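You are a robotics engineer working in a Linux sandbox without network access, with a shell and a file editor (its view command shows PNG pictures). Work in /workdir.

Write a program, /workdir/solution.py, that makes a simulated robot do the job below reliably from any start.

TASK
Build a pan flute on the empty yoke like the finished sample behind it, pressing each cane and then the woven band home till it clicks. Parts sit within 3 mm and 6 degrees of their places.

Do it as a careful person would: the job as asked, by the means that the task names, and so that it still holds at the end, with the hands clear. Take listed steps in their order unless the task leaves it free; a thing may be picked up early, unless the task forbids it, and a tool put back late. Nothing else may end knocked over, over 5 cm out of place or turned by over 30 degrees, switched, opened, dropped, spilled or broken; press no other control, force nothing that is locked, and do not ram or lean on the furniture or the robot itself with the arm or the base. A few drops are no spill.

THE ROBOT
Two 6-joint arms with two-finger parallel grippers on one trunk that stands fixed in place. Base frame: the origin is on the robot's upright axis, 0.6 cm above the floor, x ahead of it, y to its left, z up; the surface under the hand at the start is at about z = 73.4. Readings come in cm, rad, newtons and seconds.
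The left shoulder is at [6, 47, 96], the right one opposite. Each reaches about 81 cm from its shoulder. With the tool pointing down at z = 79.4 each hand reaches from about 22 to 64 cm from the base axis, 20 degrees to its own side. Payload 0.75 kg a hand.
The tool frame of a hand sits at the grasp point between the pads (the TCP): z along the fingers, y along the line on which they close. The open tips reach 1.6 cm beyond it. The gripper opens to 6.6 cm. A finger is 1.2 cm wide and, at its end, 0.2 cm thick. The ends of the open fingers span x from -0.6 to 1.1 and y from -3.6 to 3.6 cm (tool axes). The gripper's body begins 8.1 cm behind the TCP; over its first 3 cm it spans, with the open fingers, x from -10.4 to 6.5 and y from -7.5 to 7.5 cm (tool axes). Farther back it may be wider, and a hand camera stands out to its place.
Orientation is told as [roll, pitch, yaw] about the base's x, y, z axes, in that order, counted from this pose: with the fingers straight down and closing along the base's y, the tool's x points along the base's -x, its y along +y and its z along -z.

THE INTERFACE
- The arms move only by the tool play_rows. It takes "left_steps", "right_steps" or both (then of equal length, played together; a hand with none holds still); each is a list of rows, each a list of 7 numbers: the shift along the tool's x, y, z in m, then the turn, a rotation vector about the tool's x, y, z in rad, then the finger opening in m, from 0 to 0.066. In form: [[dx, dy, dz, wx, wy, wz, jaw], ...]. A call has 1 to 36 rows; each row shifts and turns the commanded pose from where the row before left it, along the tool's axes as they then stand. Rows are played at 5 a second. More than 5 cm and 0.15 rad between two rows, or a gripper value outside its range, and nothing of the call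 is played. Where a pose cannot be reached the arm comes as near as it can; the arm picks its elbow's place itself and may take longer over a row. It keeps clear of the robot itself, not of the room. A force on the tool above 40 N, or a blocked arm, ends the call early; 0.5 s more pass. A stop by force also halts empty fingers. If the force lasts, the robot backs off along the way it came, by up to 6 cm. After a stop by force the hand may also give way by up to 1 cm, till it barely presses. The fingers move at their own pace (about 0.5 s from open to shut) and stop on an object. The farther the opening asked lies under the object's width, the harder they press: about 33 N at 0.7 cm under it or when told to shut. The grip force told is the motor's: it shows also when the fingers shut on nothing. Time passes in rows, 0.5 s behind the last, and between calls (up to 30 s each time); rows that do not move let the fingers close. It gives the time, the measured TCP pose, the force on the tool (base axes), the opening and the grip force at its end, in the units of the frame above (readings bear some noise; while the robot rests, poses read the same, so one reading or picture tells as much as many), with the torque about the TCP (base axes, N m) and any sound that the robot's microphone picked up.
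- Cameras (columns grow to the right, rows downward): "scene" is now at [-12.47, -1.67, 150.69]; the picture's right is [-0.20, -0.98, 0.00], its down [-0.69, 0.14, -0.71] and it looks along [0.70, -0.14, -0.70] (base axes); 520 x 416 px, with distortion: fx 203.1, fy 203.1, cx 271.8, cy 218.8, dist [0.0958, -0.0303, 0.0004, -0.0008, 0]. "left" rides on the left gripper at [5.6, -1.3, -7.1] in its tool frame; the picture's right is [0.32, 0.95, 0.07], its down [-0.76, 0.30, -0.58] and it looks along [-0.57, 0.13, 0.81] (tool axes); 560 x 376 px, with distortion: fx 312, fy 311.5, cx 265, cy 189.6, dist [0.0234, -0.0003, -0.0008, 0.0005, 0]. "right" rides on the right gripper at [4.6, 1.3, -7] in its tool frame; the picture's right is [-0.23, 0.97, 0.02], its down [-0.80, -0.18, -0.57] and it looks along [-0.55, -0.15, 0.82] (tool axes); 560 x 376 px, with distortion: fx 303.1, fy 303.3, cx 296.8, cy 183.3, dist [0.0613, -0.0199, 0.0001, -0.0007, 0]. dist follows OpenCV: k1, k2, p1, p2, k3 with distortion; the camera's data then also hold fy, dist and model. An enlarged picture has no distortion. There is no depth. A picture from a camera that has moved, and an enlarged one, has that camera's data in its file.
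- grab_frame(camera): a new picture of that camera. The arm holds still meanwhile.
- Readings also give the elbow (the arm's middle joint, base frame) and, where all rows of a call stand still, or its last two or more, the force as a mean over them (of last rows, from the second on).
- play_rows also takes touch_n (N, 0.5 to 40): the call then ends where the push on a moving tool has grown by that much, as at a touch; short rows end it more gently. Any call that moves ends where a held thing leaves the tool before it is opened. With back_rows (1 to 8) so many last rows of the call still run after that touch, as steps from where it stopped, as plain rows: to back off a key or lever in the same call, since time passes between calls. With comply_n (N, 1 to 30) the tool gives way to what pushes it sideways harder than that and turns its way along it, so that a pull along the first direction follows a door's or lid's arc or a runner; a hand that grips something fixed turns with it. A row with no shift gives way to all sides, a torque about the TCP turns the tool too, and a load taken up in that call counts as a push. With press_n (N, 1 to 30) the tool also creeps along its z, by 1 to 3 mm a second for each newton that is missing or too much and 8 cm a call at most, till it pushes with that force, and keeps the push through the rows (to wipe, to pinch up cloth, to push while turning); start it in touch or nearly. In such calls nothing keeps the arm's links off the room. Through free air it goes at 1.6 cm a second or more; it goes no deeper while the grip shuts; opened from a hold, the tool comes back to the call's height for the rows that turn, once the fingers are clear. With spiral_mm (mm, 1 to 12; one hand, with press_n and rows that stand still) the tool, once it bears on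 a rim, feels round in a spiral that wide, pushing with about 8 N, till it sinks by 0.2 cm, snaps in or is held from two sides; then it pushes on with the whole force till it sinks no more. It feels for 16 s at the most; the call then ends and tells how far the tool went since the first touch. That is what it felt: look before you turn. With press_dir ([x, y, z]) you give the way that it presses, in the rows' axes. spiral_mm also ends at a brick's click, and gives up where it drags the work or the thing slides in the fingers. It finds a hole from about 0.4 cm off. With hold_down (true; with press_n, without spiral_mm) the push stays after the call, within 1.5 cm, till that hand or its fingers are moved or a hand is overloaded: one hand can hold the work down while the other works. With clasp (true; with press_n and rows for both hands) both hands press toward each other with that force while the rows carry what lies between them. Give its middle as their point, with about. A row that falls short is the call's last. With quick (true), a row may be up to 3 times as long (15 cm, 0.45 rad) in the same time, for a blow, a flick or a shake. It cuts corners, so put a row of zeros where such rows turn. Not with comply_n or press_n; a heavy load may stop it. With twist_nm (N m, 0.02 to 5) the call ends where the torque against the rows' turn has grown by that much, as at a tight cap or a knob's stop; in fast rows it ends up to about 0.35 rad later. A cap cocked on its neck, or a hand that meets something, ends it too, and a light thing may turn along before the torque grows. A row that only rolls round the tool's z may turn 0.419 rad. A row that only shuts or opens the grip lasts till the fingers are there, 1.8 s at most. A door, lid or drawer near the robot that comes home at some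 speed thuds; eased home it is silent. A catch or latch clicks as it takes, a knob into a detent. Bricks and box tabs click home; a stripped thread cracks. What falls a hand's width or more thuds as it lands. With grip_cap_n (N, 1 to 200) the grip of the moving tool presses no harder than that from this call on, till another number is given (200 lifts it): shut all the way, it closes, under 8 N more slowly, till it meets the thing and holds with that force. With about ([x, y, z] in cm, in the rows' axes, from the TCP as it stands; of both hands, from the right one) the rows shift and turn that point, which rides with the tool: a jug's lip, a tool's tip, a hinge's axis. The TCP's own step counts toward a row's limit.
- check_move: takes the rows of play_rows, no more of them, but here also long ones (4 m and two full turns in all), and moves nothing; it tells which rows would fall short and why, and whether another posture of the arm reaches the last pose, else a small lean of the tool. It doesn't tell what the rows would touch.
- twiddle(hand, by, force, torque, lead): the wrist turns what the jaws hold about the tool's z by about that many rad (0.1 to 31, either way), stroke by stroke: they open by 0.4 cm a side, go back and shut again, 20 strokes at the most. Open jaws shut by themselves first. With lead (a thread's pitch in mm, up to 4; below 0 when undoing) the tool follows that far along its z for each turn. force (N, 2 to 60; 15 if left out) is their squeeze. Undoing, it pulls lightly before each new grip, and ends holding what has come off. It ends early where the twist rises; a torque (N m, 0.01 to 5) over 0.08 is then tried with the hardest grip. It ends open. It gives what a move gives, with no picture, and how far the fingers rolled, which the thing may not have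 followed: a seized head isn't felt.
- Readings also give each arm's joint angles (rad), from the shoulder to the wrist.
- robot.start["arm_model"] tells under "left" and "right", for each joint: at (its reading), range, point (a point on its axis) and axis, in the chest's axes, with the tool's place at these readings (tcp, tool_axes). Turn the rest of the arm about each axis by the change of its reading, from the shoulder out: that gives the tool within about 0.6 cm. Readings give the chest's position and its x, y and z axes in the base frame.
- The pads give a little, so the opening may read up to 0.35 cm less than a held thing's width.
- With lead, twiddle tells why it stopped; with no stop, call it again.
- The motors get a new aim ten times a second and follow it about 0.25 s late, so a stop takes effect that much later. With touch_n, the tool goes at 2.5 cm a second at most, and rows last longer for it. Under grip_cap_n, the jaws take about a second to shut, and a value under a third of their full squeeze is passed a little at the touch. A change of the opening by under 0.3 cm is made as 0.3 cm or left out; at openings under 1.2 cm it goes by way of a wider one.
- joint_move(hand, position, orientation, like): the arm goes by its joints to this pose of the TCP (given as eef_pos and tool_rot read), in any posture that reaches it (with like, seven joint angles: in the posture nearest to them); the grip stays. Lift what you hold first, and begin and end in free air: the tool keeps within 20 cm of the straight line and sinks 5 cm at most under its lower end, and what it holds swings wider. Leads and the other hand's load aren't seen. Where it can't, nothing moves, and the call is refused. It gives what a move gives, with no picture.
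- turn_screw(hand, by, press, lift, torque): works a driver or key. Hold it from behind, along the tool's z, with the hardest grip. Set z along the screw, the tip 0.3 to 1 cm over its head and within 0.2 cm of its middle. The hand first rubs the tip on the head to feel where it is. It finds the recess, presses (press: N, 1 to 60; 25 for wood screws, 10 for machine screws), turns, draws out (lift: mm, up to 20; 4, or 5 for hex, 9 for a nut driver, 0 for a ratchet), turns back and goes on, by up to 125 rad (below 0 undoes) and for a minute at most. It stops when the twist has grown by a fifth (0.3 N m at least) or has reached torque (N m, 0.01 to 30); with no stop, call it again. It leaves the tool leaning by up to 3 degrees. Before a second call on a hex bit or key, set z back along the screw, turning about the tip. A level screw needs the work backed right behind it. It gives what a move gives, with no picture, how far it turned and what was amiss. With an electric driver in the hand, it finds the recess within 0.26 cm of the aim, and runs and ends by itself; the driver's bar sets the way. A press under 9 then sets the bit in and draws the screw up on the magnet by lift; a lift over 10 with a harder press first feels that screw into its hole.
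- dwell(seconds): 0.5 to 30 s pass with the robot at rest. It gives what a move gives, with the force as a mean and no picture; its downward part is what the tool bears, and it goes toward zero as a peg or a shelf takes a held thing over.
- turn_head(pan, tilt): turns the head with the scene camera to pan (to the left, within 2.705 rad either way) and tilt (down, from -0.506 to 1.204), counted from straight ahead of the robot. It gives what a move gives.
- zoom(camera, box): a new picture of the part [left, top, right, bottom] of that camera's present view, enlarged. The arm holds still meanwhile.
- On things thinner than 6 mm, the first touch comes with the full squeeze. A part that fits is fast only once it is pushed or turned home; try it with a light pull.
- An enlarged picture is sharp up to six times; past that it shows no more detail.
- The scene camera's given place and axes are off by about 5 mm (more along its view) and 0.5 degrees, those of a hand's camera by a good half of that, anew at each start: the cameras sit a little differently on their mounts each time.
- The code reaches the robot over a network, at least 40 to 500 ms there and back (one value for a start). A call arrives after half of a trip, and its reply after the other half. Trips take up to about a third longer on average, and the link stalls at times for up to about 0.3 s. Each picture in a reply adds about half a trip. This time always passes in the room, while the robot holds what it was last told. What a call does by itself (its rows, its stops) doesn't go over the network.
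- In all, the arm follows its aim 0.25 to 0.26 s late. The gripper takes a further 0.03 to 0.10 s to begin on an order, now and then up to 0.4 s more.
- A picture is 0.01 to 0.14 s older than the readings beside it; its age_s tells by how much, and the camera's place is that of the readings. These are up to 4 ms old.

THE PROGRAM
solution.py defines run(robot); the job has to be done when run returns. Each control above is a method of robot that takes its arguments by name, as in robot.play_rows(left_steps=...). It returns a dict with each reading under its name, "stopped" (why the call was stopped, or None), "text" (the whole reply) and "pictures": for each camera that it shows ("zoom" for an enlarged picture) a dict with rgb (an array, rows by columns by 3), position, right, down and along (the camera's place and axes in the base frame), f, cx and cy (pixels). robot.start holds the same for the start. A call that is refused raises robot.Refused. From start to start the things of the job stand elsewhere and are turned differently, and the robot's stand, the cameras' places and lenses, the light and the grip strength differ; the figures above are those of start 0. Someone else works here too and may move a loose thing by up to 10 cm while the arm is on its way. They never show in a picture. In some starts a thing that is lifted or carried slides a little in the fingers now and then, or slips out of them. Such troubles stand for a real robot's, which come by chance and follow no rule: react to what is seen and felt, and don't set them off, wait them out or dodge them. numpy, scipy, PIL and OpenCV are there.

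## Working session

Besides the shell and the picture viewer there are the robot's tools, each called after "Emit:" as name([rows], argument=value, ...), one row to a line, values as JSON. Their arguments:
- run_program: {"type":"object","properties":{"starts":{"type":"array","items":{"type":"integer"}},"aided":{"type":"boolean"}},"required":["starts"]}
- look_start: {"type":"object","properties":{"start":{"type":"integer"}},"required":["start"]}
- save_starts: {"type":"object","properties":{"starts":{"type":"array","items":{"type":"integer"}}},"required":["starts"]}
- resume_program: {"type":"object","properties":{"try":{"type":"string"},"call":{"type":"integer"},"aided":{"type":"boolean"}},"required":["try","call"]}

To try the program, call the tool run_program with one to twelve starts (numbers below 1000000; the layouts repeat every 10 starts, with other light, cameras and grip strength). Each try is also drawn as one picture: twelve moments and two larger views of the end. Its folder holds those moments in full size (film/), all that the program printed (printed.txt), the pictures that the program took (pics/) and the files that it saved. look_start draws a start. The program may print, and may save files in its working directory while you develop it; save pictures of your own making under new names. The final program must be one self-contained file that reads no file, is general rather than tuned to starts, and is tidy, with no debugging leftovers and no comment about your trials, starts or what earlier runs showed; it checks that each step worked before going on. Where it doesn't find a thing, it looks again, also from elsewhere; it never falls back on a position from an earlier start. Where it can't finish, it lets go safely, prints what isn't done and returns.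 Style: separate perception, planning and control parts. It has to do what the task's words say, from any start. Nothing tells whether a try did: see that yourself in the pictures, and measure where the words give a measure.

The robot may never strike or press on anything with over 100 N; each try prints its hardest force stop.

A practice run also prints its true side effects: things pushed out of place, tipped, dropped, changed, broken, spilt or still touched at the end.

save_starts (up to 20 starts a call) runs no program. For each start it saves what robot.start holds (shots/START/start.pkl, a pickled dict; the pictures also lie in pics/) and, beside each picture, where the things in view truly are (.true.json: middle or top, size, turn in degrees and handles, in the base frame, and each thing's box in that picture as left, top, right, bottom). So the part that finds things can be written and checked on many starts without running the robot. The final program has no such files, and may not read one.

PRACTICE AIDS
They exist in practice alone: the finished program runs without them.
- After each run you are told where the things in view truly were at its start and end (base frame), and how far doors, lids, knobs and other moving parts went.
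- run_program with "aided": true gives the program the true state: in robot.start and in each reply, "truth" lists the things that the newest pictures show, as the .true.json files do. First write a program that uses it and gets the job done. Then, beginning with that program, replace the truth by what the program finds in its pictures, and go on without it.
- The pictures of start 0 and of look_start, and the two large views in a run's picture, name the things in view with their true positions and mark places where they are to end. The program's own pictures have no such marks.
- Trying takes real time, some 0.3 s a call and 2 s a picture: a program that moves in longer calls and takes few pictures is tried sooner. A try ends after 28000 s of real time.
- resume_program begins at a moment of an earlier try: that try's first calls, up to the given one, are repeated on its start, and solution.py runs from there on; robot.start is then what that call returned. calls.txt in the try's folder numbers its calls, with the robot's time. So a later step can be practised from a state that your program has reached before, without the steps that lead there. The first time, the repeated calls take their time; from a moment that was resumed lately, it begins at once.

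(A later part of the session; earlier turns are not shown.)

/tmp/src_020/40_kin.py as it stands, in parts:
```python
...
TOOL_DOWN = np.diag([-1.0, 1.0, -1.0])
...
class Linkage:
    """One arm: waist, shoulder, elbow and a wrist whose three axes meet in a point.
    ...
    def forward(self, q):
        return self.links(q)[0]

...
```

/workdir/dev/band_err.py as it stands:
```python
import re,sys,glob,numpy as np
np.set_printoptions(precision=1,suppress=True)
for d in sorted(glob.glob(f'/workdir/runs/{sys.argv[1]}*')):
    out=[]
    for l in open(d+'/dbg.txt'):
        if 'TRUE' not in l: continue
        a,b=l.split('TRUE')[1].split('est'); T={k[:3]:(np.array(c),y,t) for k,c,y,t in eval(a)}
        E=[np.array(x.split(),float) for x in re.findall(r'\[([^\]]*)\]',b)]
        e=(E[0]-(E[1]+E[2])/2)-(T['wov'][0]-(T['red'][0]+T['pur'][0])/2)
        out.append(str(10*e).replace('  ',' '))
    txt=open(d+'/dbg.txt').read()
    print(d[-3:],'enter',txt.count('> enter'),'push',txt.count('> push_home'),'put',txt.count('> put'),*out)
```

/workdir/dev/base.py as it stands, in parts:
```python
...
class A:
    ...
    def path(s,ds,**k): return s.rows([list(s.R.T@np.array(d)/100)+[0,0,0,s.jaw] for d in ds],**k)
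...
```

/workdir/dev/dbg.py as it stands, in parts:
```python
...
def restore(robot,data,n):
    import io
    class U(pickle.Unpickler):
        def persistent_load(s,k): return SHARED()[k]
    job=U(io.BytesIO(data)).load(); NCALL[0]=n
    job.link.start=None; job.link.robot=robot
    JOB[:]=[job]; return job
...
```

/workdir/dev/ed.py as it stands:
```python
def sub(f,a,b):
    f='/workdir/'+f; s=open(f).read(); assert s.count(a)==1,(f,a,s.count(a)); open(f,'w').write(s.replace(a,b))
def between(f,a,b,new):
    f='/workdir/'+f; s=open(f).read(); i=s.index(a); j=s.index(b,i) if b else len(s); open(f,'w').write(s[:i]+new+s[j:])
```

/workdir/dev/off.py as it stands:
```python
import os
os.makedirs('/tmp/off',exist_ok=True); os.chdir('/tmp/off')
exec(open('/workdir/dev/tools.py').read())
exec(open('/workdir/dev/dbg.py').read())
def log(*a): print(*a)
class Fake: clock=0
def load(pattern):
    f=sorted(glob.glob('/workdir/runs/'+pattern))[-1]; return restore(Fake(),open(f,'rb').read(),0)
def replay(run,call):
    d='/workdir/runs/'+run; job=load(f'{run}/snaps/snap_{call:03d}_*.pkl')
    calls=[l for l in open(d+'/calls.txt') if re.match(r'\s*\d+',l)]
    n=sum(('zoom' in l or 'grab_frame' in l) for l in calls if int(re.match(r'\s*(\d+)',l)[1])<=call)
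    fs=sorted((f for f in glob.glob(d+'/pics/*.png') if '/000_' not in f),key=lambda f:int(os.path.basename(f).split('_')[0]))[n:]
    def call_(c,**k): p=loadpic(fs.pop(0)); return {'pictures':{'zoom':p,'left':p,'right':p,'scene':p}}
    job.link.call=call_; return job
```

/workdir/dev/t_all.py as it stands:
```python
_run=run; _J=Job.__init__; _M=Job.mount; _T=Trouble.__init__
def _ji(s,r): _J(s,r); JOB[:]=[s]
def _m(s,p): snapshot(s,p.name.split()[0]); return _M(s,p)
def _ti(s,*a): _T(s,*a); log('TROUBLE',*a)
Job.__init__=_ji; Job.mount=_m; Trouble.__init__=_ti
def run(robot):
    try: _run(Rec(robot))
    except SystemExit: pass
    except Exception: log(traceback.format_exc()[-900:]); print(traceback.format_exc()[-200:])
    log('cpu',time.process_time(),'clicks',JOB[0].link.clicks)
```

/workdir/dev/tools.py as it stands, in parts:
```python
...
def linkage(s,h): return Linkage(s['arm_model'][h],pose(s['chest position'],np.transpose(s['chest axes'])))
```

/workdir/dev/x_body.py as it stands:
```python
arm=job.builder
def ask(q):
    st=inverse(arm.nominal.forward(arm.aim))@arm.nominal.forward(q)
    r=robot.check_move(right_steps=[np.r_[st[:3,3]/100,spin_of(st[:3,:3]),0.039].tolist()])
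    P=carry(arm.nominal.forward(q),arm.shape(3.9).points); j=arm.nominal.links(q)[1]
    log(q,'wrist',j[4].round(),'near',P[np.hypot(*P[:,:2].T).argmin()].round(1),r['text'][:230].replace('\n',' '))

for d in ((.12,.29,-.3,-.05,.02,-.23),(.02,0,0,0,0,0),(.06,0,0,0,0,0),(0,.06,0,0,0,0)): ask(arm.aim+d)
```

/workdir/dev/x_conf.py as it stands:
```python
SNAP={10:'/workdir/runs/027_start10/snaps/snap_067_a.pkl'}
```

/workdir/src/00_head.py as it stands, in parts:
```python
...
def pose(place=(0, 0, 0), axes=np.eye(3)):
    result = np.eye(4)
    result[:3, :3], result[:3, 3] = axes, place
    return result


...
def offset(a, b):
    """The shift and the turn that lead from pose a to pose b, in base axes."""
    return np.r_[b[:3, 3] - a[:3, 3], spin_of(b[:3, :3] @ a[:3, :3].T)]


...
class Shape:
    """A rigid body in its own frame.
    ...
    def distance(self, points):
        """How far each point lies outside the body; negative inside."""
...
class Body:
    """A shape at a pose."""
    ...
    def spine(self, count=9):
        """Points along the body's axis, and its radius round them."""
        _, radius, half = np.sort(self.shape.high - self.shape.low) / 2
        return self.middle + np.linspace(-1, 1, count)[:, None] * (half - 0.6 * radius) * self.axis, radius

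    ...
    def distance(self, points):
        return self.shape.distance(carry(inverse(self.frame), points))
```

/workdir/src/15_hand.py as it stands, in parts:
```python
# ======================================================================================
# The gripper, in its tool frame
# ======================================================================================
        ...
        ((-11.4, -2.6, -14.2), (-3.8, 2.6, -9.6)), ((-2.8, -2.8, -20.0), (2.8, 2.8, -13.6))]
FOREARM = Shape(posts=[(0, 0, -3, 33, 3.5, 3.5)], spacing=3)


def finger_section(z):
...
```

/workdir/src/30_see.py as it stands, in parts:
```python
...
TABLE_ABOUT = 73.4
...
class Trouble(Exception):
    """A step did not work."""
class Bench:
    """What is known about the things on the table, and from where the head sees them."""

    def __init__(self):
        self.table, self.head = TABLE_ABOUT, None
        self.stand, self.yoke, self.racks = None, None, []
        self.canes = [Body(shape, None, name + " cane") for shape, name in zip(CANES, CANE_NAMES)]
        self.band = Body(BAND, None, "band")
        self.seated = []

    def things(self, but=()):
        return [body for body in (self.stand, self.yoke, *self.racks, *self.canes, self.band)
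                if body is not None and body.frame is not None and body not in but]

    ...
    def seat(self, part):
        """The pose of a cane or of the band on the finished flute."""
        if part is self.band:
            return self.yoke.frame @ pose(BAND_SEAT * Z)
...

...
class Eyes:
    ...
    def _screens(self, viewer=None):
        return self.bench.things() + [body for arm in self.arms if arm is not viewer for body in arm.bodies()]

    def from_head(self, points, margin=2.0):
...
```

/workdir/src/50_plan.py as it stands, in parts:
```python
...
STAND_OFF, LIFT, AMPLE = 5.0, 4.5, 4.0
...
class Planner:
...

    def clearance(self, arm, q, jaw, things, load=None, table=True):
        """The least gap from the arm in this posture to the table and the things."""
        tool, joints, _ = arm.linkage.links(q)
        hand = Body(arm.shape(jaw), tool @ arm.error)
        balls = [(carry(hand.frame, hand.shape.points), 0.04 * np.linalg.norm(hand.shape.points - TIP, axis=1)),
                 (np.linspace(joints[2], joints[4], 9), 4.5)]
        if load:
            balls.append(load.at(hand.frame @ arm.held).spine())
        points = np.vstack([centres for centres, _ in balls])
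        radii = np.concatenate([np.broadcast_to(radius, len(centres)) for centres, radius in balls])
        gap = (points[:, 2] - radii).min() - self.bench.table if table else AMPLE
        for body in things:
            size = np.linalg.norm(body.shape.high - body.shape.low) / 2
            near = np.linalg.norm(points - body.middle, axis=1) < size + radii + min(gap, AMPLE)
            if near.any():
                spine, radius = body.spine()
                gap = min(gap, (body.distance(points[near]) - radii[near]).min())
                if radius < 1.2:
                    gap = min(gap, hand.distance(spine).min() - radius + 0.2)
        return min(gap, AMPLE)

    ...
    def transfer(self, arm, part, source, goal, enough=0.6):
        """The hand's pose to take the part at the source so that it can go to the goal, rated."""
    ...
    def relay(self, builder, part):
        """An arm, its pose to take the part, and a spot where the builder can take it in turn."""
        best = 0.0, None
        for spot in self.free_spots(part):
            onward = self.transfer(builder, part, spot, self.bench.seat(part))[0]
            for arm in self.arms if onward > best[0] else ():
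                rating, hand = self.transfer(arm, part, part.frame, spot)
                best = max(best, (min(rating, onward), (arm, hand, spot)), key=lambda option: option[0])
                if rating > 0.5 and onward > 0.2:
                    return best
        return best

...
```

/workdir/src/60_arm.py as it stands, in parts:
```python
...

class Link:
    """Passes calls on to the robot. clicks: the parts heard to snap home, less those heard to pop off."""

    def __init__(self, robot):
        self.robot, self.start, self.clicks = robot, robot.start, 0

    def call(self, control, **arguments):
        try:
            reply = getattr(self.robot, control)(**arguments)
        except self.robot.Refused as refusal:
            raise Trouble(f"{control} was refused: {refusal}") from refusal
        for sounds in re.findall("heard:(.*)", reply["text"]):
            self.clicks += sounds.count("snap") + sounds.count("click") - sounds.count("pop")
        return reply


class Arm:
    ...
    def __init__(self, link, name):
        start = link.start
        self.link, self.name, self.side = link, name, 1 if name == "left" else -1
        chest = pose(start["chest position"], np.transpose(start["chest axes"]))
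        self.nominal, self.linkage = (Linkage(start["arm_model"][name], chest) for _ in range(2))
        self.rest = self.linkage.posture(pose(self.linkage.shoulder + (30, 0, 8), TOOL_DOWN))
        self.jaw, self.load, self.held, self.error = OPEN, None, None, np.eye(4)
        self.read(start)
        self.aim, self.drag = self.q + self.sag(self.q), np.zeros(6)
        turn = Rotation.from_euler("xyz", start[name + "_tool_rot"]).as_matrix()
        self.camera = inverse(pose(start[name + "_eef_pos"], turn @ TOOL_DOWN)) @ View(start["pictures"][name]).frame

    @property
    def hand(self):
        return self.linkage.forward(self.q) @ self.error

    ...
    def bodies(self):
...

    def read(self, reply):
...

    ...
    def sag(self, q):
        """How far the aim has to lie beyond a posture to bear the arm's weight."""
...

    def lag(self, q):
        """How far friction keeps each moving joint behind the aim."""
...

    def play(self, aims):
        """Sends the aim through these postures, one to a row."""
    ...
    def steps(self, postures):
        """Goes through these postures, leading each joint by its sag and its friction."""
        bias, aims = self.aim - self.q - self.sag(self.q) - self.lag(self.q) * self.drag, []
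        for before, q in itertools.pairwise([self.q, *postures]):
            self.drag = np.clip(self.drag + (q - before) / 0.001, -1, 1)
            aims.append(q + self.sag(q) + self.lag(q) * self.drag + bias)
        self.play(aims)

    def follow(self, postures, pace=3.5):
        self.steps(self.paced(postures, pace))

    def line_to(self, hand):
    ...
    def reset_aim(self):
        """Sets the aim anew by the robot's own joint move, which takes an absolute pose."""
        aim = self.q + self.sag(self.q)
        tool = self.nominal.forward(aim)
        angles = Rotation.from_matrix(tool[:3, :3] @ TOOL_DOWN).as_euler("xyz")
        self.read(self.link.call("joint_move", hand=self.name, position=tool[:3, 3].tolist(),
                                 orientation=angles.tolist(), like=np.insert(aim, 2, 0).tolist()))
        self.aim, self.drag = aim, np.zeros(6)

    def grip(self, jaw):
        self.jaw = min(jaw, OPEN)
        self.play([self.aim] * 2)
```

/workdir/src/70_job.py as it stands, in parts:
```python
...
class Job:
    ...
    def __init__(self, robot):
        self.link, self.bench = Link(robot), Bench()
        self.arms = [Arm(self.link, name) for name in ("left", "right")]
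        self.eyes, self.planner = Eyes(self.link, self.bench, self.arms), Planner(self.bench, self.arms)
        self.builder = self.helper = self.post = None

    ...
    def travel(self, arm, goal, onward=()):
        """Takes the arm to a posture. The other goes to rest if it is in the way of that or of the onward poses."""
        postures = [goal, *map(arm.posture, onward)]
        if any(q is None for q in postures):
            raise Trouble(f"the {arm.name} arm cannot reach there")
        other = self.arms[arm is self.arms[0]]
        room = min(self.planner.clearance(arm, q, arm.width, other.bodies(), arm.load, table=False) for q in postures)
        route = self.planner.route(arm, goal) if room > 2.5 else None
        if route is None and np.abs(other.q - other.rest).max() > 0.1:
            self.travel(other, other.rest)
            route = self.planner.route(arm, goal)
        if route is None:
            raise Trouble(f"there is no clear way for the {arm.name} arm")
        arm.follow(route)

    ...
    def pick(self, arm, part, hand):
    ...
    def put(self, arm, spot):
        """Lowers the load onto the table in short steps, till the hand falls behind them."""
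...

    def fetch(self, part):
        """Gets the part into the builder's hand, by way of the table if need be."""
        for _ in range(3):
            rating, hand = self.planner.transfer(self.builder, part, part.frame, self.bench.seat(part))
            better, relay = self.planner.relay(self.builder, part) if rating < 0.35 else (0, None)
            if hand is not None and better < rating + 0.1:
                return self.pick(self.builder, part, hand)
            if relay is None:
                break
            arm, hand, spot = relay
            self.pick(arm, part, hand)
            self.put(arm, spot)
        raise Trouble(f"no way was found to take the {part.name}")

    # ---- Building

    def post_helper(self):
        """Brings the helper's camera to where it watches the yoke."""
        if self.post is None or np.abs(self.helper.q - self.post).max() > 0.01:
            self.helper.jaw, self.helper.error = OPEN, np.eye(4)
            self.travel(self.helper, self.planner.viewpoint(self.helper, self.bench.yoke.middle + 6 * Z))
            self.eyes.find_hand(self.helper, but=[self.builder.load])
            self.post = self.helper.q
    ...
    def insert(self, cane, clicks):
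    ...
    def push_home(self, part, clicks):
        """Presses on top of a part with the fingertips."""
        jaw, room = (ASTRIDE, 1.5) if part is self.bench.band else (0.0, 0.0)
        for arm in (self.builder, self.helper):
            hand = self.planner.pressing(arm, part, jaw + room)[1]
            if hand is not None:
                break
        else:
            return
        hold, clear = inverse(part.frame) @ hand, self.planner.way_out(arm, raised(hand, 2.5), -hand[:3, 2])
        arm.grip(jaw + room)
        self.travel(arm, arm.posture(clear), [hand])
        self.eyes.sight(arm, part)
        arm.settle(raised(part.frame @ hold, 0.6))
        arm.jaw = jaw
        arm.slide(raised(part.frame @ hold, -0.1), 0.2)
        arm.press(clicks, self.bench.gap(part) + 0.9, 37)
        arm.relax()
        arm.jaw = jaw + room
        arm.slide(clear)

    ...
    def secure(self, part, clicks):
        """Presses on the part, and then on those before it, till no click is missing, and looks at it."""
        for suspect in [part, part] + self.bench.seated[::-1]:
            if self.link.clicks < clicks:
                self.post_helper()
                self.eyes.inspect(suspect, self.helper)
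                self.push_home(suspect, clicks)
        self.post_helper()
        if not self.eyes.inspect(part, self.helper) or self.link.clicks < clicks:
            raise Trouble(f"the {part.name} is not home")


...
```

```bash
cd /workdir && python3 - <<'EOF'
import sys; sys.path.insert(0,'dev')
from ed import *
sub('src/15_hand.py','# The gripper, in its tool frame','# The robot: the gripper in its tool frame, and the deck under the arms in the chest\'s')
sub('src/15_hand.py','''spacing=3)
''','''spacing=3)
DECK = Shape(boxes=[((-30, -58, -30), (17.7, 58, -12.7))], spacing=10)
''')
sub('src/30_see.py','''    def __init__(self):
        self.table, self.head = TABLE_ABOUT, None
''','''    def __init__(self, chest):
        self.table, self.head, self.deck = TABLE_ABOUT, None, Body(DECK, chest)
''')
sub('src/30_see.py','''        return self.bench.things() + [body for arm in self.arms if arm is not viewer for body in arm.bodies()]
''','''        limbs = [body for arm in self.arms if arm is not viewer for body in arm.bodies()]
        return [*self.bench.things(), self.bench.deck, *limbs]
''')
sub('src/50_plan.py','''load=None, table=True):
        """The least gap from the arm in this posture to the table and the things."""''','''load=None, ground=True):
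        """The least gap from the arm in this posture to the things, the table and the deck."""''')
sub('src/50_plan.py','''        gap = (points[:, 2] - radii).min() - self.bench.table if table else AMPLE
''','''        heights = np.minimum(points[:, 2] - self.bench.table, self.bench.deck.distance(points) - 1)
        gap = (heights - radii).min() if ground else AMPLE
''')
sub('src/70_job.py','table=False','ground=False')
sub('src/70_job.py','''        self.link, self.bench = Link(robot), Bench()
''','''        self.link = Link(robot)
        self.bench = Bench(self.link.chest)
''')
between('src/60_arm.py','class Link','    def call','''class Link:
    """Passes calls on to the robot, and counts the sounds in its replies.

    pops: the parts heard to come off again; clicks: those heard to snap home, less the pops.
    """

    def __init__(self, robot):
        self.robot, self.start, self.clicks, self.pops = robot, robot.start, 0, 0
        self.chest = pose(self.start["chest position"], np.transpose(self.start["chest axes"]))

''')
sub('src/60_arm.py','''- sounds.count("pop")
''','''- sounds.count("pop")
            self.pops += sounds.count("pop")
''')
sub('src/60_arm.py','''        chest = pose(start["chest position"], np.transpose(start["chest axes"]))
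        self.nominal, self.linkage = (Linkage(start["arm_model"][name], chest) for _ in range(2))
''','''        self.nominal = Linkage(start["arm_model"][name], link.chest)
        self.linkage = Linkage(start["arm_model"][name], link.chest)
''')
sub('src/60_arm.py','''        self.play(aims)
''','''        self.play(aims)
        if np.linalg.norm(offset(*map(self.linkage.forward, (self.q, postures[-1])))[:3]) > 4:
            self.reset_aim()
            raise Trouble(f"the {self.name} arm was held back")
''')
between('src/60_arm.py','        aim = self.q + self.sag(self.q)\n        tool','    def grip','''        self.aim, self.drag = self.q + self.sag(self.q), np.zeros(6)
        tool = self.nominal.forward(self.aim)
        angles = Rotation.from_matrix(tool[:3, :3] @ TOOL_DOWN).as_euler("xyz")
        self.read(self.link.call("joint_move", hand=self.name, position=tool[:3, 3].tolist(),
                                 orientation=angles.tolist(), like=np.insert(self.aim, 2, 0).tolist()))

''')
sub('src/70_job.py','0.9, 37)','0.9, 33)')
sub('src/70_job.py','''        """Presses on the part, and then on those before it, till no click is missing, and looks at it."""
        for suspect in [part, part] + self.bench.seated[::-1]:''','''        """Presses on the part, and after a pop on the others too, till no click is missing."""
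        for suspect in [part, part] + (self.bench.seated[::-1] if self.link.pops else []):''')
between('src/70_job.py','    def fetch','    # ---- Building','''    def fetch(self, part):
        """Gets the part into the builder's hand, by way of the table if need be."""
        band = self.bench.band
        for _ in range(3):
            rating, hand = self.planner.transfer(self.builder, part, part.frame, self.bench.seat(part))
            better, relay = self.planner.relay(self.builder, part) if rating < 0.35 else (0, None)
            if hand is not None and better < rating + 0.1:
                return self.pick(self.builder, part, hand)
            if relay is None and band.distance(part.spine()[0]).min() < 4:
                relay = self.planner.relay(self.builder, band)[1]
            if relay is None:
                break
            arm, thing, hand, spot = relay
            self.pick(arm, thing, hand)
            self.put(arm, spot)
        raise Trouble(f"no way was found to take the {part.name}")

''')
sub('src/50_plan.py','"""An arm, its pose to take the part, and a spot where the builder can take it in turn."""','"""An arm, the part, the pose to take it and a spot where the builder can take it in turn."""')
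sub('src/50_plan.py','(arm, hand, spot))','(arm, part, hand, spot))')
EOF
cat > /tmp/d.py <<'EOF'
exec(open('/workdir/dev/off.py').read())
M=[]
for d in sorted(glob.glob('/workdir/runs/02[467]*')):
    txt=open(d+'/dbg.txt').read(); skip={int(x) for x in re.findall(r'\[(\d+)\] +urge',txt)}
    for f in sorted(glob.glob(d+'/snaps/*_a.pkl')):
        if int(re.search(r'snap_(\d+)',f)[1]) in skip or '027_start10' in f: continue
        job=restore(Fake(),open(f,'rb').read(),0)
        for a in job.arms: M.append((np.linalg.norm((a.linkage.forward(a.aim-a.sag(a.q)-a.lag(a.q)*a.drag)-a.linkage.forward(a.q))[:3,3]),f[14:26],f[-10:-6],a.name))
print(np.percentile([m[0] for m in M],[50,90,99,100])); print(sorted(M)[-40::8])
EOF
python3 /tmp/d.py
```

```text
[0.16 0.33 0.63 4.11]
[(np.float64(0.8748641280829487), '024_start103', '_455', 'right'), (np.float64(1.031548108019732), '026_start8/s', '_046', 'right'), (np.float64(1.306295112424167), '024_start103', '_038', 'right'), (np.float64(1.4266041914541074), '027_start15/', '_039', 'left'), (np.float64(1.5837333754698164), '027_start11/', '_105', 'right')]
```

```bash
cd /workdir && cat > dev/lint.py <<'EOF'
import ast,re,glob,collections
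s=''.join(open(f).read() for f in sorted(glob.glob('/workdir/src/*.py'))); t=ast.parse(s)
words=collections.Counter(re.findall(r'\w+',s))
for n in ast.walk(t):
    if isinstance(n,(ast.FunctionDef,ast.ClassDef)) and words[n.name]<2 and not n.name.startswith('__'): print('unused def',n.name)
    if isinstance(n,ast.Name) and isinstance(n.ctx,ast.Store) and words[n.id]<2: print('unused',n.id)
    if isinstance(n,ast.Attribute) and isinstance(n.ctx,ast.Store) and len(re.findall(r'\.'+n.attr+r'\b',s))<2: print('unused attr',n.attr)
    if isinstance(n,ast.FunctionDef):
        loads={m.id for m in ast.walk(n) if isinstance(m,ast.Name) and isinstance(m.ctx,ast.Load)}
        for v in {m.id for m in ast.walk(n) if isinstance(m,ast.Name) and isinstance(m.ctx,ast.Store)}|{a.arg for a in n.args.args}:
            if v not in loads and v!='_': print('unused local',n.name,v)
L=[len(l) for l in s.split('\n')]; print(len(L),'lines; >100:',sum(x>100 for x in L),'>110:',sum(x>110 for x in L),'>120:',sum(x>120 for x in L))
for l in s.split('\n'):
    if len(l)>120: print(l)
EOF
python3 dev/lint.py
cat src/*.py dev/dbg.py dev/t_all.py > solution.py
```

```text
1730 lines; >100: 89 >110: 28 >120: 1
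            hand = pose(carry(part.frame, (x, 0, part.shape.high[2])), axes) @ hold_at(0, lean * DEG, heading * DEG, TIP)
```

Emit:
run_program(starts=[120,121,122,123,124,125,126,127,128,129,133,135])

```text
start 120: the program ran to its end; ended at 630 s after 356 calls; force stops 0; side effects: none; picture: runs/030_start120/film.png
truly, at the start (base frame, cm): red-banded cane middle [52.4, 9.4, 81.8], turned -91.0 degrees; orange-banded cane middle [52.5, 19.8, 80.9], turned -91.0 degrees; yellow-banded cane middle [52.0, -36.8, 80.1], turned -91.0 degrees; green-banded cane middle [51.9, -42.0, 79.7], turned -91.0 degrees; teal-banded cane middle [52.5, 14.6, 79.0], turned -91.0 degrees; blue-banded cane middle [51.9, -47.2, 78.4], turned -91.0 degrees; purple-banded cane middle [52.4, 4.2, 77.9], turned -91.0 degrees; woven band middle [34.4, -28.9, 73.8], turned 87.0 degrees; comb frame middle [56.2, 88.4, 78.8], turned -91.0 degrees; foundation frame middle [56.3, 93.4, 78.8], turned -91.0 degrees; crown board middle [38.6, 96.1, 74.2], turned -91.0 degrees; comb frame middle [56.4, 98.4, 78.8], turned -91.0 degrees; flute yoke middle [51.2, -15.0, 77.7], turned -91.0 degrees
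truly, at the end (base frame, cm): red-banded cane middle [51.3, -8.7, 82.2], turned -72.0 degrees; orange-banded cane middle [51.2, -11.1, 81.3], turned 15.0 degrees; yellow-banded cane middle [51.2, -13.3, 80.5], turned 72.0 degrees; green-banded cane middle [51.2, -15.5, 80.1], turned 73.0 degrees; teal-banded cane middle [51.2, -17.7, 79.4], turned 12.0 degrees; blue-banded cane middle [51.2, -19.7, 78.8], turned 88.0 degrees; purple-banded cane middle [51.2, -21.7, 78.3], turned -32.0 degrees; woven band middle [51.2, -15.1, 79.1], turned -90.0 degrees; flute yoke middle [51.2, -15.1, 77.7], turned -90.0 degrees
The pan flute is built.

start 121: the program ran to its end; ended at 734 s after 392 calls; force stops 0; side effects: none; picture: runs/030_start121/film.png
truly, at the start (base frame, cm): red-banded cane middle [54.2, -40.6, 82.6], turned -89.0 degrees; orange-banded cane middle [53.0, 10.8, 81.7], turned -89.0 degrees; yellow-banded cane middle [52.7, 21.2, 80.9], turned -89.0 degrees; green-banded cane middle [54.1, -35.4, 80.5], turned -89.0 degrees; teal-banded cane middle [53.1, 5.6, 79.8], turned -89.0 degrees; blue-banded cane middle [52.9, 16.0, 79.2], turned -89.0 degrees; purple-banded cane middle [54.3, -45.8, 78.7], turned -89.0 degrees; woven band middle [41.9, -25.1, 74.6], turned -70.0 degrees; flute yoke middle [52.6, -13.6, 78.5], turned -89.0 degrees
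truly, at the end (base frame, cm): red-banded cane middle [52.5, -7.3, 83.0], turned -82.0 degrees; orange-banded cane middle [52.5, -9.6, 82.1], turned -60.0 degrees; yellow-banded cane middle [52.6, -11.9, 81.3], turned 17.0 degrees; green-banded cane middle [52.6, -14.1, 80.9], turned 76.0 degrees; teal-banded cane middle [52.7, -16.2, 80.2], turned -34.0 degrees; blue-banded cane middle [52.7, -18.3, 79.6], turned 5.0 degrees; purple-banded cane middle [52.8, -20.2, 79.1], turned 81.0 degrees; woven band middle [52.6, -13.6, 79.9], turned -89.0 degrees
The pan flute is built.

start 122: the program ran to its end; ended at 786 s after 401 calls; force stops 0; side effects: none; picture: runs/030_start122/film.png
truly, at the start (base frame, cm): red-banded cane middle [53.9, 7.1, 82.1], turned -88.0 degrees; orange-banded cane middle [55.8, -44.3, 81.2], turned -88.0 degrees; yellow-banded cane middle [53.5, 17.5, 80.4], turned -88.0 degrees; green-banded cane middle [54.1, 1.9, 80.0], turned -88.0 degrees; teal-banded cane middle [55.6, -39.1, 79.4], turned -88.0 degrees; blue-banded cane middle [56.0, -49.5, 78.8], turned -88.0 degrees; purple-banded cane middle [53.7, 12.3, 78.2], turned -88.0 degrees; woven band middle [35.0, -27.3, 74.2], turned -77.0 degrees; flute yoke middle [53.8, -17.4, 78.1], turned -88.0 degrees
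truly, at the end (base frame, cm): red-banded cane middle [53.5, -11.1, 82.5], turned 156.0 degrees; orange-banded cane middle [53.6, -13.4, 81.6], turned -70.0 degrees; yellow-banded cane middle [53.7, -15.7, 80.8], turned 6.0 degrees; green-banded cane middle [53.8, -17.9, 80.4], turned -22.0 degrees; teal-banded cane middle [53.8, -20.0, 79.8], turned 80.0 degrees; blue-banded cane middle [53.9, -22.0, 79.2], turned -72.0 degrees; purple-banded cane middle [54.0, -24.0, 78.6], turned 20.0 degrees; woven band middle [53.7, -17.4, 79.5], turned -88.0 degrees; flute yoke middle [53.7, -17.4, 78.1], turned -88.0 degrees
The pan flute is built.

start 123: the program ran to its end; ended at 1139 s after 474 calls; force stops 0; side effects: none; picture: runs/030_start123/film.png
truly, at the start (base frame, cm): red-banded cane middle [59.1, -24.5, 82.4], turned -90.0 degrees; orange-banded cane middle [58.9, 21.7, 81.5], turned -90.0 degrees; yellow-banded cane middle [58.8, 32.1, 80.7], turned -90.0 degrees; green-banded cane middle [59.1, -29.7, 80.3], turned -90.0 degrees; teal-banded cane middle [58.9, 16.5, 79.7], turned -90.0 degrees; blue-banded cane middle [58.8, 26.9, 79.1], turned -90.0 degrees; purple-banded cane middle [59.2, -34.9, 78.5], turned -90.0 degrees; woven band middle [47.4, -28.7, 74.5], turned -90.0 degrees; flute yoke middle [58.0, -2.7, 78.4], turned -90.0 degrees
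truly, at the end (base frame, cm): red-banded cane middle [57.9, 3.6, 82.8], turned 15.0 degrees; orange-banded cane middle [58.0, 1.3, 81.9], turned 154.0 degrees; yellow-banded cane middle [58.0, -1.0, 81.1], turned -132.0 degrees; green-banded cane middle [58.0, -3.2, 80.7], turned -88.0 degrees; teal-banded cane middle [58.0, -5.3, 80.1], turned 154.0 degrees; blue-banded cane middle [58.0, -7.4, 79.5], turned -26.0 degrees; purple-banded cane middle [58.1, -9.3, 78.9], turned -90.0 degrees; woven band middle [58.0, -2.7, 79.8], turned -89.0 degrees
The pan flute is built.

start 124: the program ran to its end; ended at 1323 s after 581 calls; force stops 0; side effects: none; picture: runs/030_start124/film.png
truly, at the start (base frame, cm): red-banded cane middle [56.6, -26.5, 81.8], turned -89.0 degrees; orange-banded cane middle [55.8, 24.8, 80.9], turned -89.0 degrees; yellow-banded cane middle [56.7, -31.7, 80.1], turned -89.0 degrees; green-banded cane middle [55.9, 14.5, 79.7], turned -89.0 degrees; teal-banded cane middle [55.9, 19.6, 79.0], turned -89.0 degrees; blue-banded cane middle [56.7, -36.9, 78.4], turned -89.0 degrees; purple-banded cane middle [55.7, 30.0, 77.9], turned -89.0 degrees; woven band middle [45.6, -17.7, 73.8], turned -53.0 degrees; comb frame middle [57.6, 98.8, 78.8], turned -89.0 degrees; flute yoke middle [55.2, -4.8, 77.7], turned -89.0 degrees; foundation frame middle [57.5, 103.8, 78.8], turned -89.0 degrees; crown board middle [39.8, 106.0, 74.2], turned -89.0 degrees; comb frame middle [57.5, 108.8, 78.8], turned -89.0 degrees
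truly, at the end (base frame, cm): red-banded cane middle [55.1, 1.6, 82.2], turned 25.0 degrees; orange-banded cane middle [55.1, -0.8, 81.3], turned 157.0 degrees; yellow-banded cane middle [55.2, -3.1, 80.5], turned 65.0 degrees; green-banded cane middle [55.2, -5.3, 80.1], turned 141.0 degrees; teal-banded cane middle [55.2, -7.4, 79.4], turned 135.0 degrees; blue-banded cane middle [55.3, -9.4, 78.8], turned -73.0 degrees; purple-banded cane middle [55.3, -11.4, 78.3], turned -101.0 degrees; woven band middle [55.2, -4.8, 79.2], turned -89.0 degrees
Trying again, as the red cane is stuck.
Trying again, as the red cane is not where it was.
Trying again, as the red cane is not where it was.
Trying again, as the red cane is not where it was.
Trying again, as the red cane is not where it was.
The pan flute is built.

start 125: the program ran to its end; ended at 1007 s after 446 calls; force stops 0; side effects: none; picture: runs/030_start125/film.png
truly, at the start (base frame, cm): red-banded cane middle [56.6, 15.1, 83.3], turned -90.0 degrees; orange-banded cane middle [56.6, 25.5, 82.4], turned -90.0 degrees; yellow-banded cane middle [56.6, 20.3, 81.6], turned -90.0 degrees; green-banded cane middle [56.5, 30.7, 81.2], turned -90.0 degrees; teal-banded cane middle [56.7, -31.1, 80.6], turned -90.0 degrees; blue-banded cane middle [56.7, -25.9, 80.0], turned -90.0 degrees; purple-banded cane middle [56.7, -36.3, 79.4], turned -90.0 degrees; woven band middle [34.4, -18.1, 75.4], turned -131.0 degrees; flute yoke middle [55.6, -4.1, 79.3], turned -90.0 degrees; comb frame middle [59.4, 99.4, 80.4], turned -90.0 degrees
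truly, at the end (base frame, cm): red-banded cane middle [55.7, 2.3, 83.7], turned 111.0 degrees; orange-banded cane middle [55.7, -0.1, 82.8], turned 125.0 degrees; yellow-banded cane middle [55.7, -2.4, 82.0], turned 98.0 degrees; green-banded cane middle [55.7, -4.6, 81.6], turned 77.0 degrees; teal-banded cane middle [55.7, -6.7, 81.0], turned -24.0 degrees; blue-banded cane middle [55.7, -8.7, 80.4], turned 43.0 degrees; purple-banded cane middle [55.7, -10.7, 79.8], turned -106.0 degrees; woven band middle [55.7, -4.1, 80.7], turned -90.0 degrees
The pan flute is built.

start 126: the program ran to its end; ended at 722 s after 443 calls; force stops 0; side effects: none; picture: runs/030_start126/film.png
truly, at the start (base frame, cm): red-banded cane middle [57.1, 15.9, 83.4], turned -88.0 degrees; orange-banded cane middle [58.6, -35.5, 82.5], turned -88.0 degrees; yellow-banded cane middle [56.9, 21.1, 81.7], turned -88.0 degrees; green-banded cane middle [58.4, -30.3, 81.3], turned -88.0 degrees; teal-banded cane middle [57.2, 10.7, 80.6], turned -88.0 degrees; blue-banded cane middle [56.8, 26.1, 80.0], turned -86.0 degrees; purple-banded cane middle [58.7, -40.7, 79.5], turned -88.0 degrees; woven band middle [49.7, -28.7, 75.4], turned -102.0 degrees; flute yoke middle [56.8, -8.5, 79.3], turned -88.0 degrees
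truly, at the end (base frame, cm): red-banded cane middle [56.6, -2.2, 83.8], turned 144.0 degrees; orange-banded cane middle [56.6, -4.6, 82.9], turned -85.0 degrees; yellow-banded cane middle [56.7, -6.9, 82.1], turned 124.0 degrees; green-banded cane middle [56.8, -9.1, 81.7], turned -85.0 degrees; teal-banded cane middle [56.8, -11.2, 81.0], turned -132.0 degrees; blue-banded cane middle [56.9, -13.2, 80.4], turned -104.0 degrees; purple-banded cane middle [56.9, -15.2, 79.9], turned -82.0 degrees; woven band middle [56.7, -8.6, 80.7], turned -88.0 degrees
The pan flute is built.

start 127: the program ran to its end; ended at 787 s after 394 calls; force stops 0; side effects: none; picture: runs/030_start127/film.png
truly, at the start (base frame, cm): red-banded cane middle [54.0, 7.9, 83.1], turned -88.0 degrees; orange-banded cane middle [55.4, -38.3, 82.2], turned -88.0 degrees; yellow-banded cane middle [54.1, 2.7, 81.4], turned -88.0 degrees; green-banded cane middle [55.8, -48.7, 81.0], turned -88.0 degrees; teal-banded cane middle [53.8, 13.1, 80.3], turned -88.0 degrees; blue-banded cane middle [55.6, -43.5, 79.7], turned -88.0 degrees; purple-banded cane middle [53.6, 18.3, 79.2], turned -88.0 degrees; woven band middle [45.4, -26.0, 75.1], turned -88.0 degrees; flute yoke middle [53.7, -16.5, 79.0], turned -88.0 degrees
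truly, at the end (base frame, cm): red-banded cane middle [53.6, -10.2, 83.5], turned 150.0 degrees; orange-banded cane middle [53.6, -12.6, 82.6], turned 78.0 degrees; yellow-banded cane middle [53.7, -14.8, 81.8], turned -14.0 degrees; green-banded cane middle [53.7, -17.0, 81.4], turned -74.0 degrees; teal-banded cane middle [53.8, -19.2, 80.7], turned -92.0 degrees; blue-banded cane middle [53.9, -21.2, 80.1], turned 78.0 degrees; purple-banded cane middle [53.9, -23.2, 79.6], turned -105.0 degrees; woven band middle [53.7, -16.6, 80.5], turned -88.0 degrees; flute yoke middle [53.7, -16.6, 79.0], turned -88.0 degrees
The pan flute is built.

start 128: the program ran to its end; ended at 773 s after 412 calls; force stops 0; side effects: none; picture: runs/030_start128/film.png
truly, at the start (base frame, cm): red-banded cane middle [57.0, -29.5, 82.2], turned -85.0 degrees; orange-banded cane middle [51.4, 32.1, 81.3], turned -85.0 degrees; yellow-banded cane middle [51.9, 26.9, 80.5], turned -85.0 degrees; green-banded cane middle [56.6, -24.3, 80.1], turned -85.0 degrees; teal-banded cane middle [52.4, 21.7, 79.4], turned -85.0 degrees; blue-banded cane middle [57.5, -34.7, 78.8], turned -85.0 degrees; purple-banded cane middle [52.9, 16.5, 78.3], turned -85.0 degrees; woven band middle [41.5, -13.3, 74.2], turned -110.0 degrees; flute yoke middle [53.6, -2.7, 78.1], turned -85.0 degrees
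truly, at the end (base frame, cm): red-banded cane middle [53.0, 3.6, 82.6], turned -93.0 degrees; orange-banded cane middle [53.2, 1.3, 81.7], turned -112.0 degrees; yellow-banded cane middle [53.4, -1.0, 80.9], turned -109.0 degrees; green-banded cane middle [53.6, -3.2, 80.5], turned 43.0 degrees; teal-banded cane middle [53.8, -5.3, 79.8], turned -98.0 degrees; blue-banded cane middle [54.0, -7.3, 79.2], turned -78.0 degrees; purple-banded cane middle [54.2, -9.3, 78.7], turned -102.0 degrees; woven band middle [53.6, -2.7, 79.5], turned -85.0 degrees
The pan flute is built.

start 129: the program ran to its end; ended at 963 s after 445 calls; force stops 0; side effects: none; picture: runs/030_start129/film.png
truly, at the start (base frame, cm): red-banded cane middle [60.4, -27.7, 82.9], turned -87.0 degrees; orange-banded cane middle [57.4, 23.6, 82.0], turned -87.0 degrees; yellow-banded cane middle [60.7, -32.9, 81.2], turned -87.0 degrees; green-banded cane middle [56.8, 34.0, 80.8], turned -87.0 degrees; teal-banded cane middle [57.1, 28.8, 80.1], turned -87.0 degrees; blue-banded cane middle [57.7, 18.4, 79.5], turned -87.0 degrees; purple-banded cane middle [60.1, -22.5, 79.0], turned -87.0 degrees; woven band middle [49.6, -25.1, 74.9], turned -88.0 degrees; flute yoke middle [57.8, -0.8, 78.8], turned -87.0 degrees
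truly, at the end (base frame, cm): red-banded cane middle [57.4, 5.6, 83.3], turned 25.0 degrees; orange-banded cane middle [57.6, 3.2, 82.4], turned 147.0 degrees; yellow-banded cane middle [57.7, 1.0, 81.6], turned -89.0 degrees; green-banded cane middle [57.8, -1.2, 81.2], turned -116.0 degrees; teal-banded cane middle [57.9, -3.3, 80.5], turned -116.0 degrees; blue-banded cane middle [58.1, -5.4, 79.9], turned -116.0 degrees; purple-banded cane middle [58.2, -7.3, 79.4], turned -74.0 degrees; woven band middle [57.8, -0.7, 80.3], turned -87.0 degrees
The pan flute is built.

start 133: the program ran to its end; ended at 1103 s after 523 calls; force stops 0; side effects: none; picture: runs/030_start133/film.png
truly, at the start (base frame, cm): red-banded cane middle [54.1, -19.5, 83.6], turned -90.0 degrees; orange-banded cane middle [53.8, 26.7, 82.7], turned -90.0 degrees; yellow-banded cane middle [53.8, 37.1, 81.9], turned -90.0 degrees; green-banded cane middle [54.1, -24.7, 81.5], turned -90.0 degrees; teal-banded cane middle [53.8, 21.5, 80.8], turned -90.0 degrees; blue-banded cane middle [53.8, 31.9, 80.2], turned -90.0 degrees; purple-banded cane middle [54.1, -29.9, 79.7], turned -90.0 degrees; woven band middle [42.4, -23.7, 75.6], turned -90.0 degrees; flute yoke middle [53.0, 2.3, 79.5], turned -90.0 degrees
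truly, at the end (base frame, cm): red-banded cane middle [53.0, 8.7, 84.0], turned -73.0 degrees; orange-banded cane middle [53.0, 6.3, 83.1], turned -76.0 degrees; yellow-banded cane middle [53.0, 4.0, 82.3], turned -73.0 degrees; green-banded cane middle [53.0, 1.8, 81.9], turned -50.0 degrees; teal-banded cane middle [53.0, -0.3, 81.2], turned 175.0 degrees; blue-banded cane middle [53.0, -2.3, 80.6], turned -169.0 degrees; purple-banded cane middle [53.0, -4.3, 80.1], turned -44.0 degrees; woven band middle [53.0, 2.3, 81.0], turned -90.0 degrees
The pan flute is built.

start 135: the program ran to its end; ended at 978 s after 480 calls; force stops 0; side effects: none; picture: runs/030_start135/film.png
truly, at the start (base frame, cm): red-banded cane middle [56.6, 25.1, 81.8], turned -90.0 degrees; orange-banded cane middle [56.5, 35.5, 80.9], turned -90.0 degrees; yellow-banded cane middle [56.5, 30.3, 80.1], turned -90.0 degrees; green-banded cane middle [56.5, 40.7, 79.7], turned -90.0 degrees; teal-banded cane middle [56.7, -21.1, 79.0], turned -90.0 degrees; blue-banded cane middle [56.7, -15.9, 78.4], turned -90.0 degrees; purple-banded cane middle [56.7, -26.3, 77.9], turned -90.0 degrees; woven band middle [34.3, -8.1, 73.8], turned -131.0 degrees; flute yoke middle [55.6, 5.9, 77.7], turned -90.0 degrees
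truly, at the end (base frame, cm): red-banded cane middle [55.6, 12.2, 82.2], turned 136.0 degrees; orange-banded cane middle [55.6, 9.9, 81.3], turned -76.0 degrees; yellow-banded cane middle [55.6, 7.6, 80.5], turned -169.0 degrees; green-banded cane middle [55.6, 5.4, 80.1], turned -89.0 degrees; teal-banded cane middle [55.6, 3.3, 79.4], turned -98.0 degrees; blue-banded cane middle [55.7, 1.2, 78.8], turned -96.0 degrees; purple-banded cane middle [55.7, -0.7, 78.3], turned 154.0 degrees; woven band middle [55.6, 5.9, 79.2], turned -90.0 degrees
The pan flute is built.
```

```bash
cd /workdir; cp -r src /tmp/src_030
c() { sed -e 's/  */ /g' -e 's/\[ /[/g' -e 's/ \]/]/g' -e 's/ miss mm//' | cut -c1-${1:-150}; }
python3 dev/band_err.py 030 | tr '\n' ';'; echo; grep -c pop runs/030*/dbg.txt | grep -v :0
f=runs/030_start124/dbg.txt; grep -m1 -B7 "urge 21" $f | c 110; grep "urge 21" $f | head -72 | awk 'NR%9==1' | c 110; grep -E "red cane 1|TROUBLE|> pick.*red" $f | head -24 | c 110
```

```text
120 enter 7 push 0 put 2;121 enter 7 push 0 put 3;122 enter 7 push 2 put 3;123 enter 7 push 3 put 4;124 enter 7 push 1 put 4;125 enter 7 push 0 put 5;126 enter 7 push 2 put 4;127 enter 7 push 0 put 3;128 enter 7 push 2 put 4;129 enter 7 push 1 put 4;133 enter 8 push 5 put 4;135 enter 8 push 3 put 3;
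[32] > travel right t=73
[34] fit 11 find_hand 11 sup [0.78] [514] step [0.27 -0.02 0.03] [0.21 -0.01 -0.02]
[34] fit 12 sight red cane 1 sup [0.88] [177] step [-0.01 -0.01 0.09] [0.76 0.75 -0.]
[35] slide right [-2.55 -2.46 -2.63] deg [-0.57 0.73 -0.09] F [-7. -5. 1.] w 3.91
[36] slide right [1.07 0.51 0.05] deg [0.14 -0.18 0.16] F [-6. -6. 1.] w 3.91
[37] grip right 0.0 -> 1.71 33.1
[38] slide right [-1.07 0.14 -14.58] deg [0.16 0.94 0.12] F [8. 5. -14.] w 1.74
[39] urge 21 right [-0.82 0.13 0.27] deg [0.41 0.51 -0.12] F [-1. -2. -19.] w 1.74
[39] urge 21 right [-0.82 0.13 0.27] deg [0.41 0.51 -0.12] F [-1. -2. -19.] w 1.74
[48] urge 21 right [2.78 -3.46 1.05] deg [-0.78 -0.61 -0.71] F [7. 7. -16.] w 1.69
[57] urge 21 right [2.98 -3.49 0.14] deg [-0.91 -0.57 -0.56] F [10. 9. -16.] w 1.69
[66] urge 21 right [4.02 -2.64 1.59] deg [-0.78 -0.72 -0.25] F [9. 6. -17.] w 1.69
[176] urge 21 right [-0.75 0.92 0.55] deg [0.62 -0.27 -0.67] F [0. 0. -19.] w 1.74
[219] urge 21 left [0.64 -0.16 0.74] deg [-0.06 -0.27 0.14] F [-5. 4. -16.] w 1.64
[228] urge 21 left [1.16 0.4 1.05] deg [-0.09 -0.64 0.3] F [-8. 2. -16.] w 1.64
[237] urge 21 left [2.02 0.29 0.69] deg [-0.04 -0.84 0.32] F [-3. 1. -19.] w 1.64
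[32] > pick right red cane t=73
[34] fit 12 sight red cane 1 sup [0.88] [177] step [-0.01 -0.01 0.09] [0.76 0.75 -0.]
[74] TROUBLE the red cane is stuck
[84] fit 13 find_again red cane 1 sup [0.87] [359] step [0.75 -0.18 0.98] [-0.97 0.2 0.02]
[95] > pick right red cane t=342
[97] fit 22 sight red cane 1 sup [0.65] [173] step [-1.89 0.45 0.25] [-1.58 -0.31 0.]
[97] TROUBLE the red cane is not where it was
[106] fit 23 find_again red cane 1 sup [0.83] [342] step [-0.21 0.08 0.4] [0.87 2.6 -0.05]
[113] > pick right red cane t=368
[115] fit 32 sight red cane 1 sup [0.66] [170] step [-1.74 0.47 0.14] [-1.29 -2.05 0.05]
[115] TROUBLE the red cane is not where it was
[124] fit 33 find_again red cane 1 sup [0.84] [346] step [-0.22 0.08 0.22] [-0.06 -0.14 0.03]
[131] > pick right red cane t=391
[133] fit 42 sight red cane 1 sup [0.89] [180] step [-1.59 0.54 0.87] [-0.24 -1.17 -0.01]
[133] TROUBLE the red cane is not where it was
[142] fit 43 find_again red cane 1 sup [0.85] [348] step [-0.2 0.07 0.19] [-0.08 -0.21 0.02]
[149] > pick right red cane t=414
[151] fit 52 sight red cane 1 sup [0.9] [176] step [-1.35 0.44 0.63] [-0.52 -1.21 0.]
[151] TROUBLE the red cane is not where it was
[160] fit 53 find_again red cane 1 sup [0.85] [351] step [-0.18 0.06 0.17] [-0.06 -0.19 0.01]
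[167] > pick right red cane t=437
[169] fit 62 sight red cane 1 sup [0.88] [176] step [-1.15 0.37 0.4] [-0.78 -1.25 0.02]
[189] fit 66 watch red cane 1 sup [0.86 0.82] [346, 348] step [0. -0.38 0.22] [-0.87 -0.82 -0.09]
[189] fit 67 watch red cane 1 sup [0.86 0.82] [346, 348] step [0. -0.38 0.22] [-0.87 -0.83 -0.15]
```

```bash
cd /workdir && cat > dev/pulls.py <<'EOF'
exec(open('/workdir/dev/off.py').read())
for d in sorted(glob.glob(f'/workdir/runs/{sys.argv[1]}*')):
    txt=open(d+'/dbg.txt').read(); U=[(int(c),n) for c,n in re.findall(r'\[(\d+)\] +urge \d\S* (\w+)',txt)]
    for k,g in itertools.groupby(enumerate(U),lambda p:p[1][0]-p[0]):
        g=[x for _,x in g]
        if len(g)<int(sys.argv[2]): continue
        z=[]
        for c in range(g[0][0]-1,g[-1][0]+1):
            job=load(f'{d[14:]}/snaps/snap_{c:03d}_a.pkl'); a=[a for a in job.arms if a.name==g[0][1]][0]; z.append(a.hand[2,3])
        G=re.findall(r'grip \w+ 0.0 -> \S+ (\S+)',txt.split(f'[{g[0][0]}]')[0])[-1]
        z=np.rint(10*(np.array(z)-z[0])).astype(int)[1:]
        print(d[-12:].replace('_start',':'),a.load.name[:3],'grip',G,'n',len(g),*z[::max(1,len(z)//10)],'end',*z[-2:])
EOF
python3 dev/pulls.py 030 9; python3 dev/pulls.py 02[347] 20
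```

```text
030:123 red grip 33.0 n 44 0 2 5 6 8 10 12 14 16 18 20 end 20 50
030:124 red grip 33.1 n 35 0 2 23 25 26 29 29 31 33 35 36 38 end 38 39
030:124 red grip 32.6 n 9 2 2 3 3 4 4 5 34 64 end 34 64
030:124 ora grip 32.9 n 29 3 4 5 5 7 8 9 10 12 14 16 18 20 22 58 end 24 58
030:125 red grip 30.0 n 15 6 6 8 9 10 11 13 13 16 17 17 20 21 22 54 end 22 54
030:125 ora grip 30.4 n 26 6 9 10 10 11 13 15 17 19 22 24 27 28 end 28 60
030:126 yel grip 33.3 n 11 3 6 7 8 10 11 14 15 18 21 52 end 21 52
030:127 ora grip 33.1 n 10 2 3 5 7 9 11 13 16 18 40 end 18 40
030:127 gre grip 33.0 n 12 1 2 3 5 6 8 10 12 13 16 18 41 end 18 41
030:128 yel grip 32.6 n 11 2 3 4 6 8 10 12 14 17 20 44 end 20 44
030:129 yel grip 32.5 n 42 1 3 5 6 8 11 12 14 17 19 21 end 21 52
030:133 red grip 33.1 n 37 0 1 4 5 7 9 10 12 14 16 17 19 47 end 20 47
030:135 ora grip 33.1 n 30 1 3 6 8 12 15 20 23 25 28 end 28 52
030:135 red grip 33.2 n 13 4 6 7 8 9 12 12 14 16 18 20 23 52 end 23 52
023:103 red grip 32.9 n 43 2 3 5 7 9 11 13 15 17 19 21 end 21 51
023:104 red grip 33.2 n 33 1 1 4 5 8 10 12 13 16 17 20 end 20 48
023:104 ora grip 33.1 n 26 4 5 7 10 12 16 19 21 22 25 28 31 33 end 33 67
023:105 ora grip 30.8 n 33 1 4 8 10 13 15 17 19 22 24 26 end 27 54
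023:109 yel grip 32.6 n 40 1 3 5 8 10 12 14 16 19 21 end 22 51
023:115 ora grip 32.9 n 25 7 11 13 15 18 21 23 26 28 29 31 34 67 end 34 67
023:119 yel grip 30.1 n 38 1 2 4 5 7 9 11 13 14 16 18 20 21 end 21 51
024:103 red grip 33.1 n 45 1 2 4 6 8 10 11 13 15 18 19 51 end 20 51
024:109 yel grip 33.0 n 40 1 2 4 7 9 11 13 15 17 20 end 21 51
024:115 ora grip 33.3 n 25 8 9 11 15 20 23 25 27 29 32 34 37 69 end 37 69
024:119 yel grip 30.3 n 44 0 2 5 7 9 11 12 15 16 18 20 end 20 53
/027:13 red grip 33.1 n 38 2 4 5 7 9 11 13 15 16 17 20 21 22 end 22 49
/027:15 ora grip 30.7 n 26 8 10 12 14 16 19 20 23 24 26 30 31 32 end 32 67
s/027:4 red grip 33.8 n 39 1 2 3 4 7 8 10 11 14 15 17 19 21 end 21 50
```

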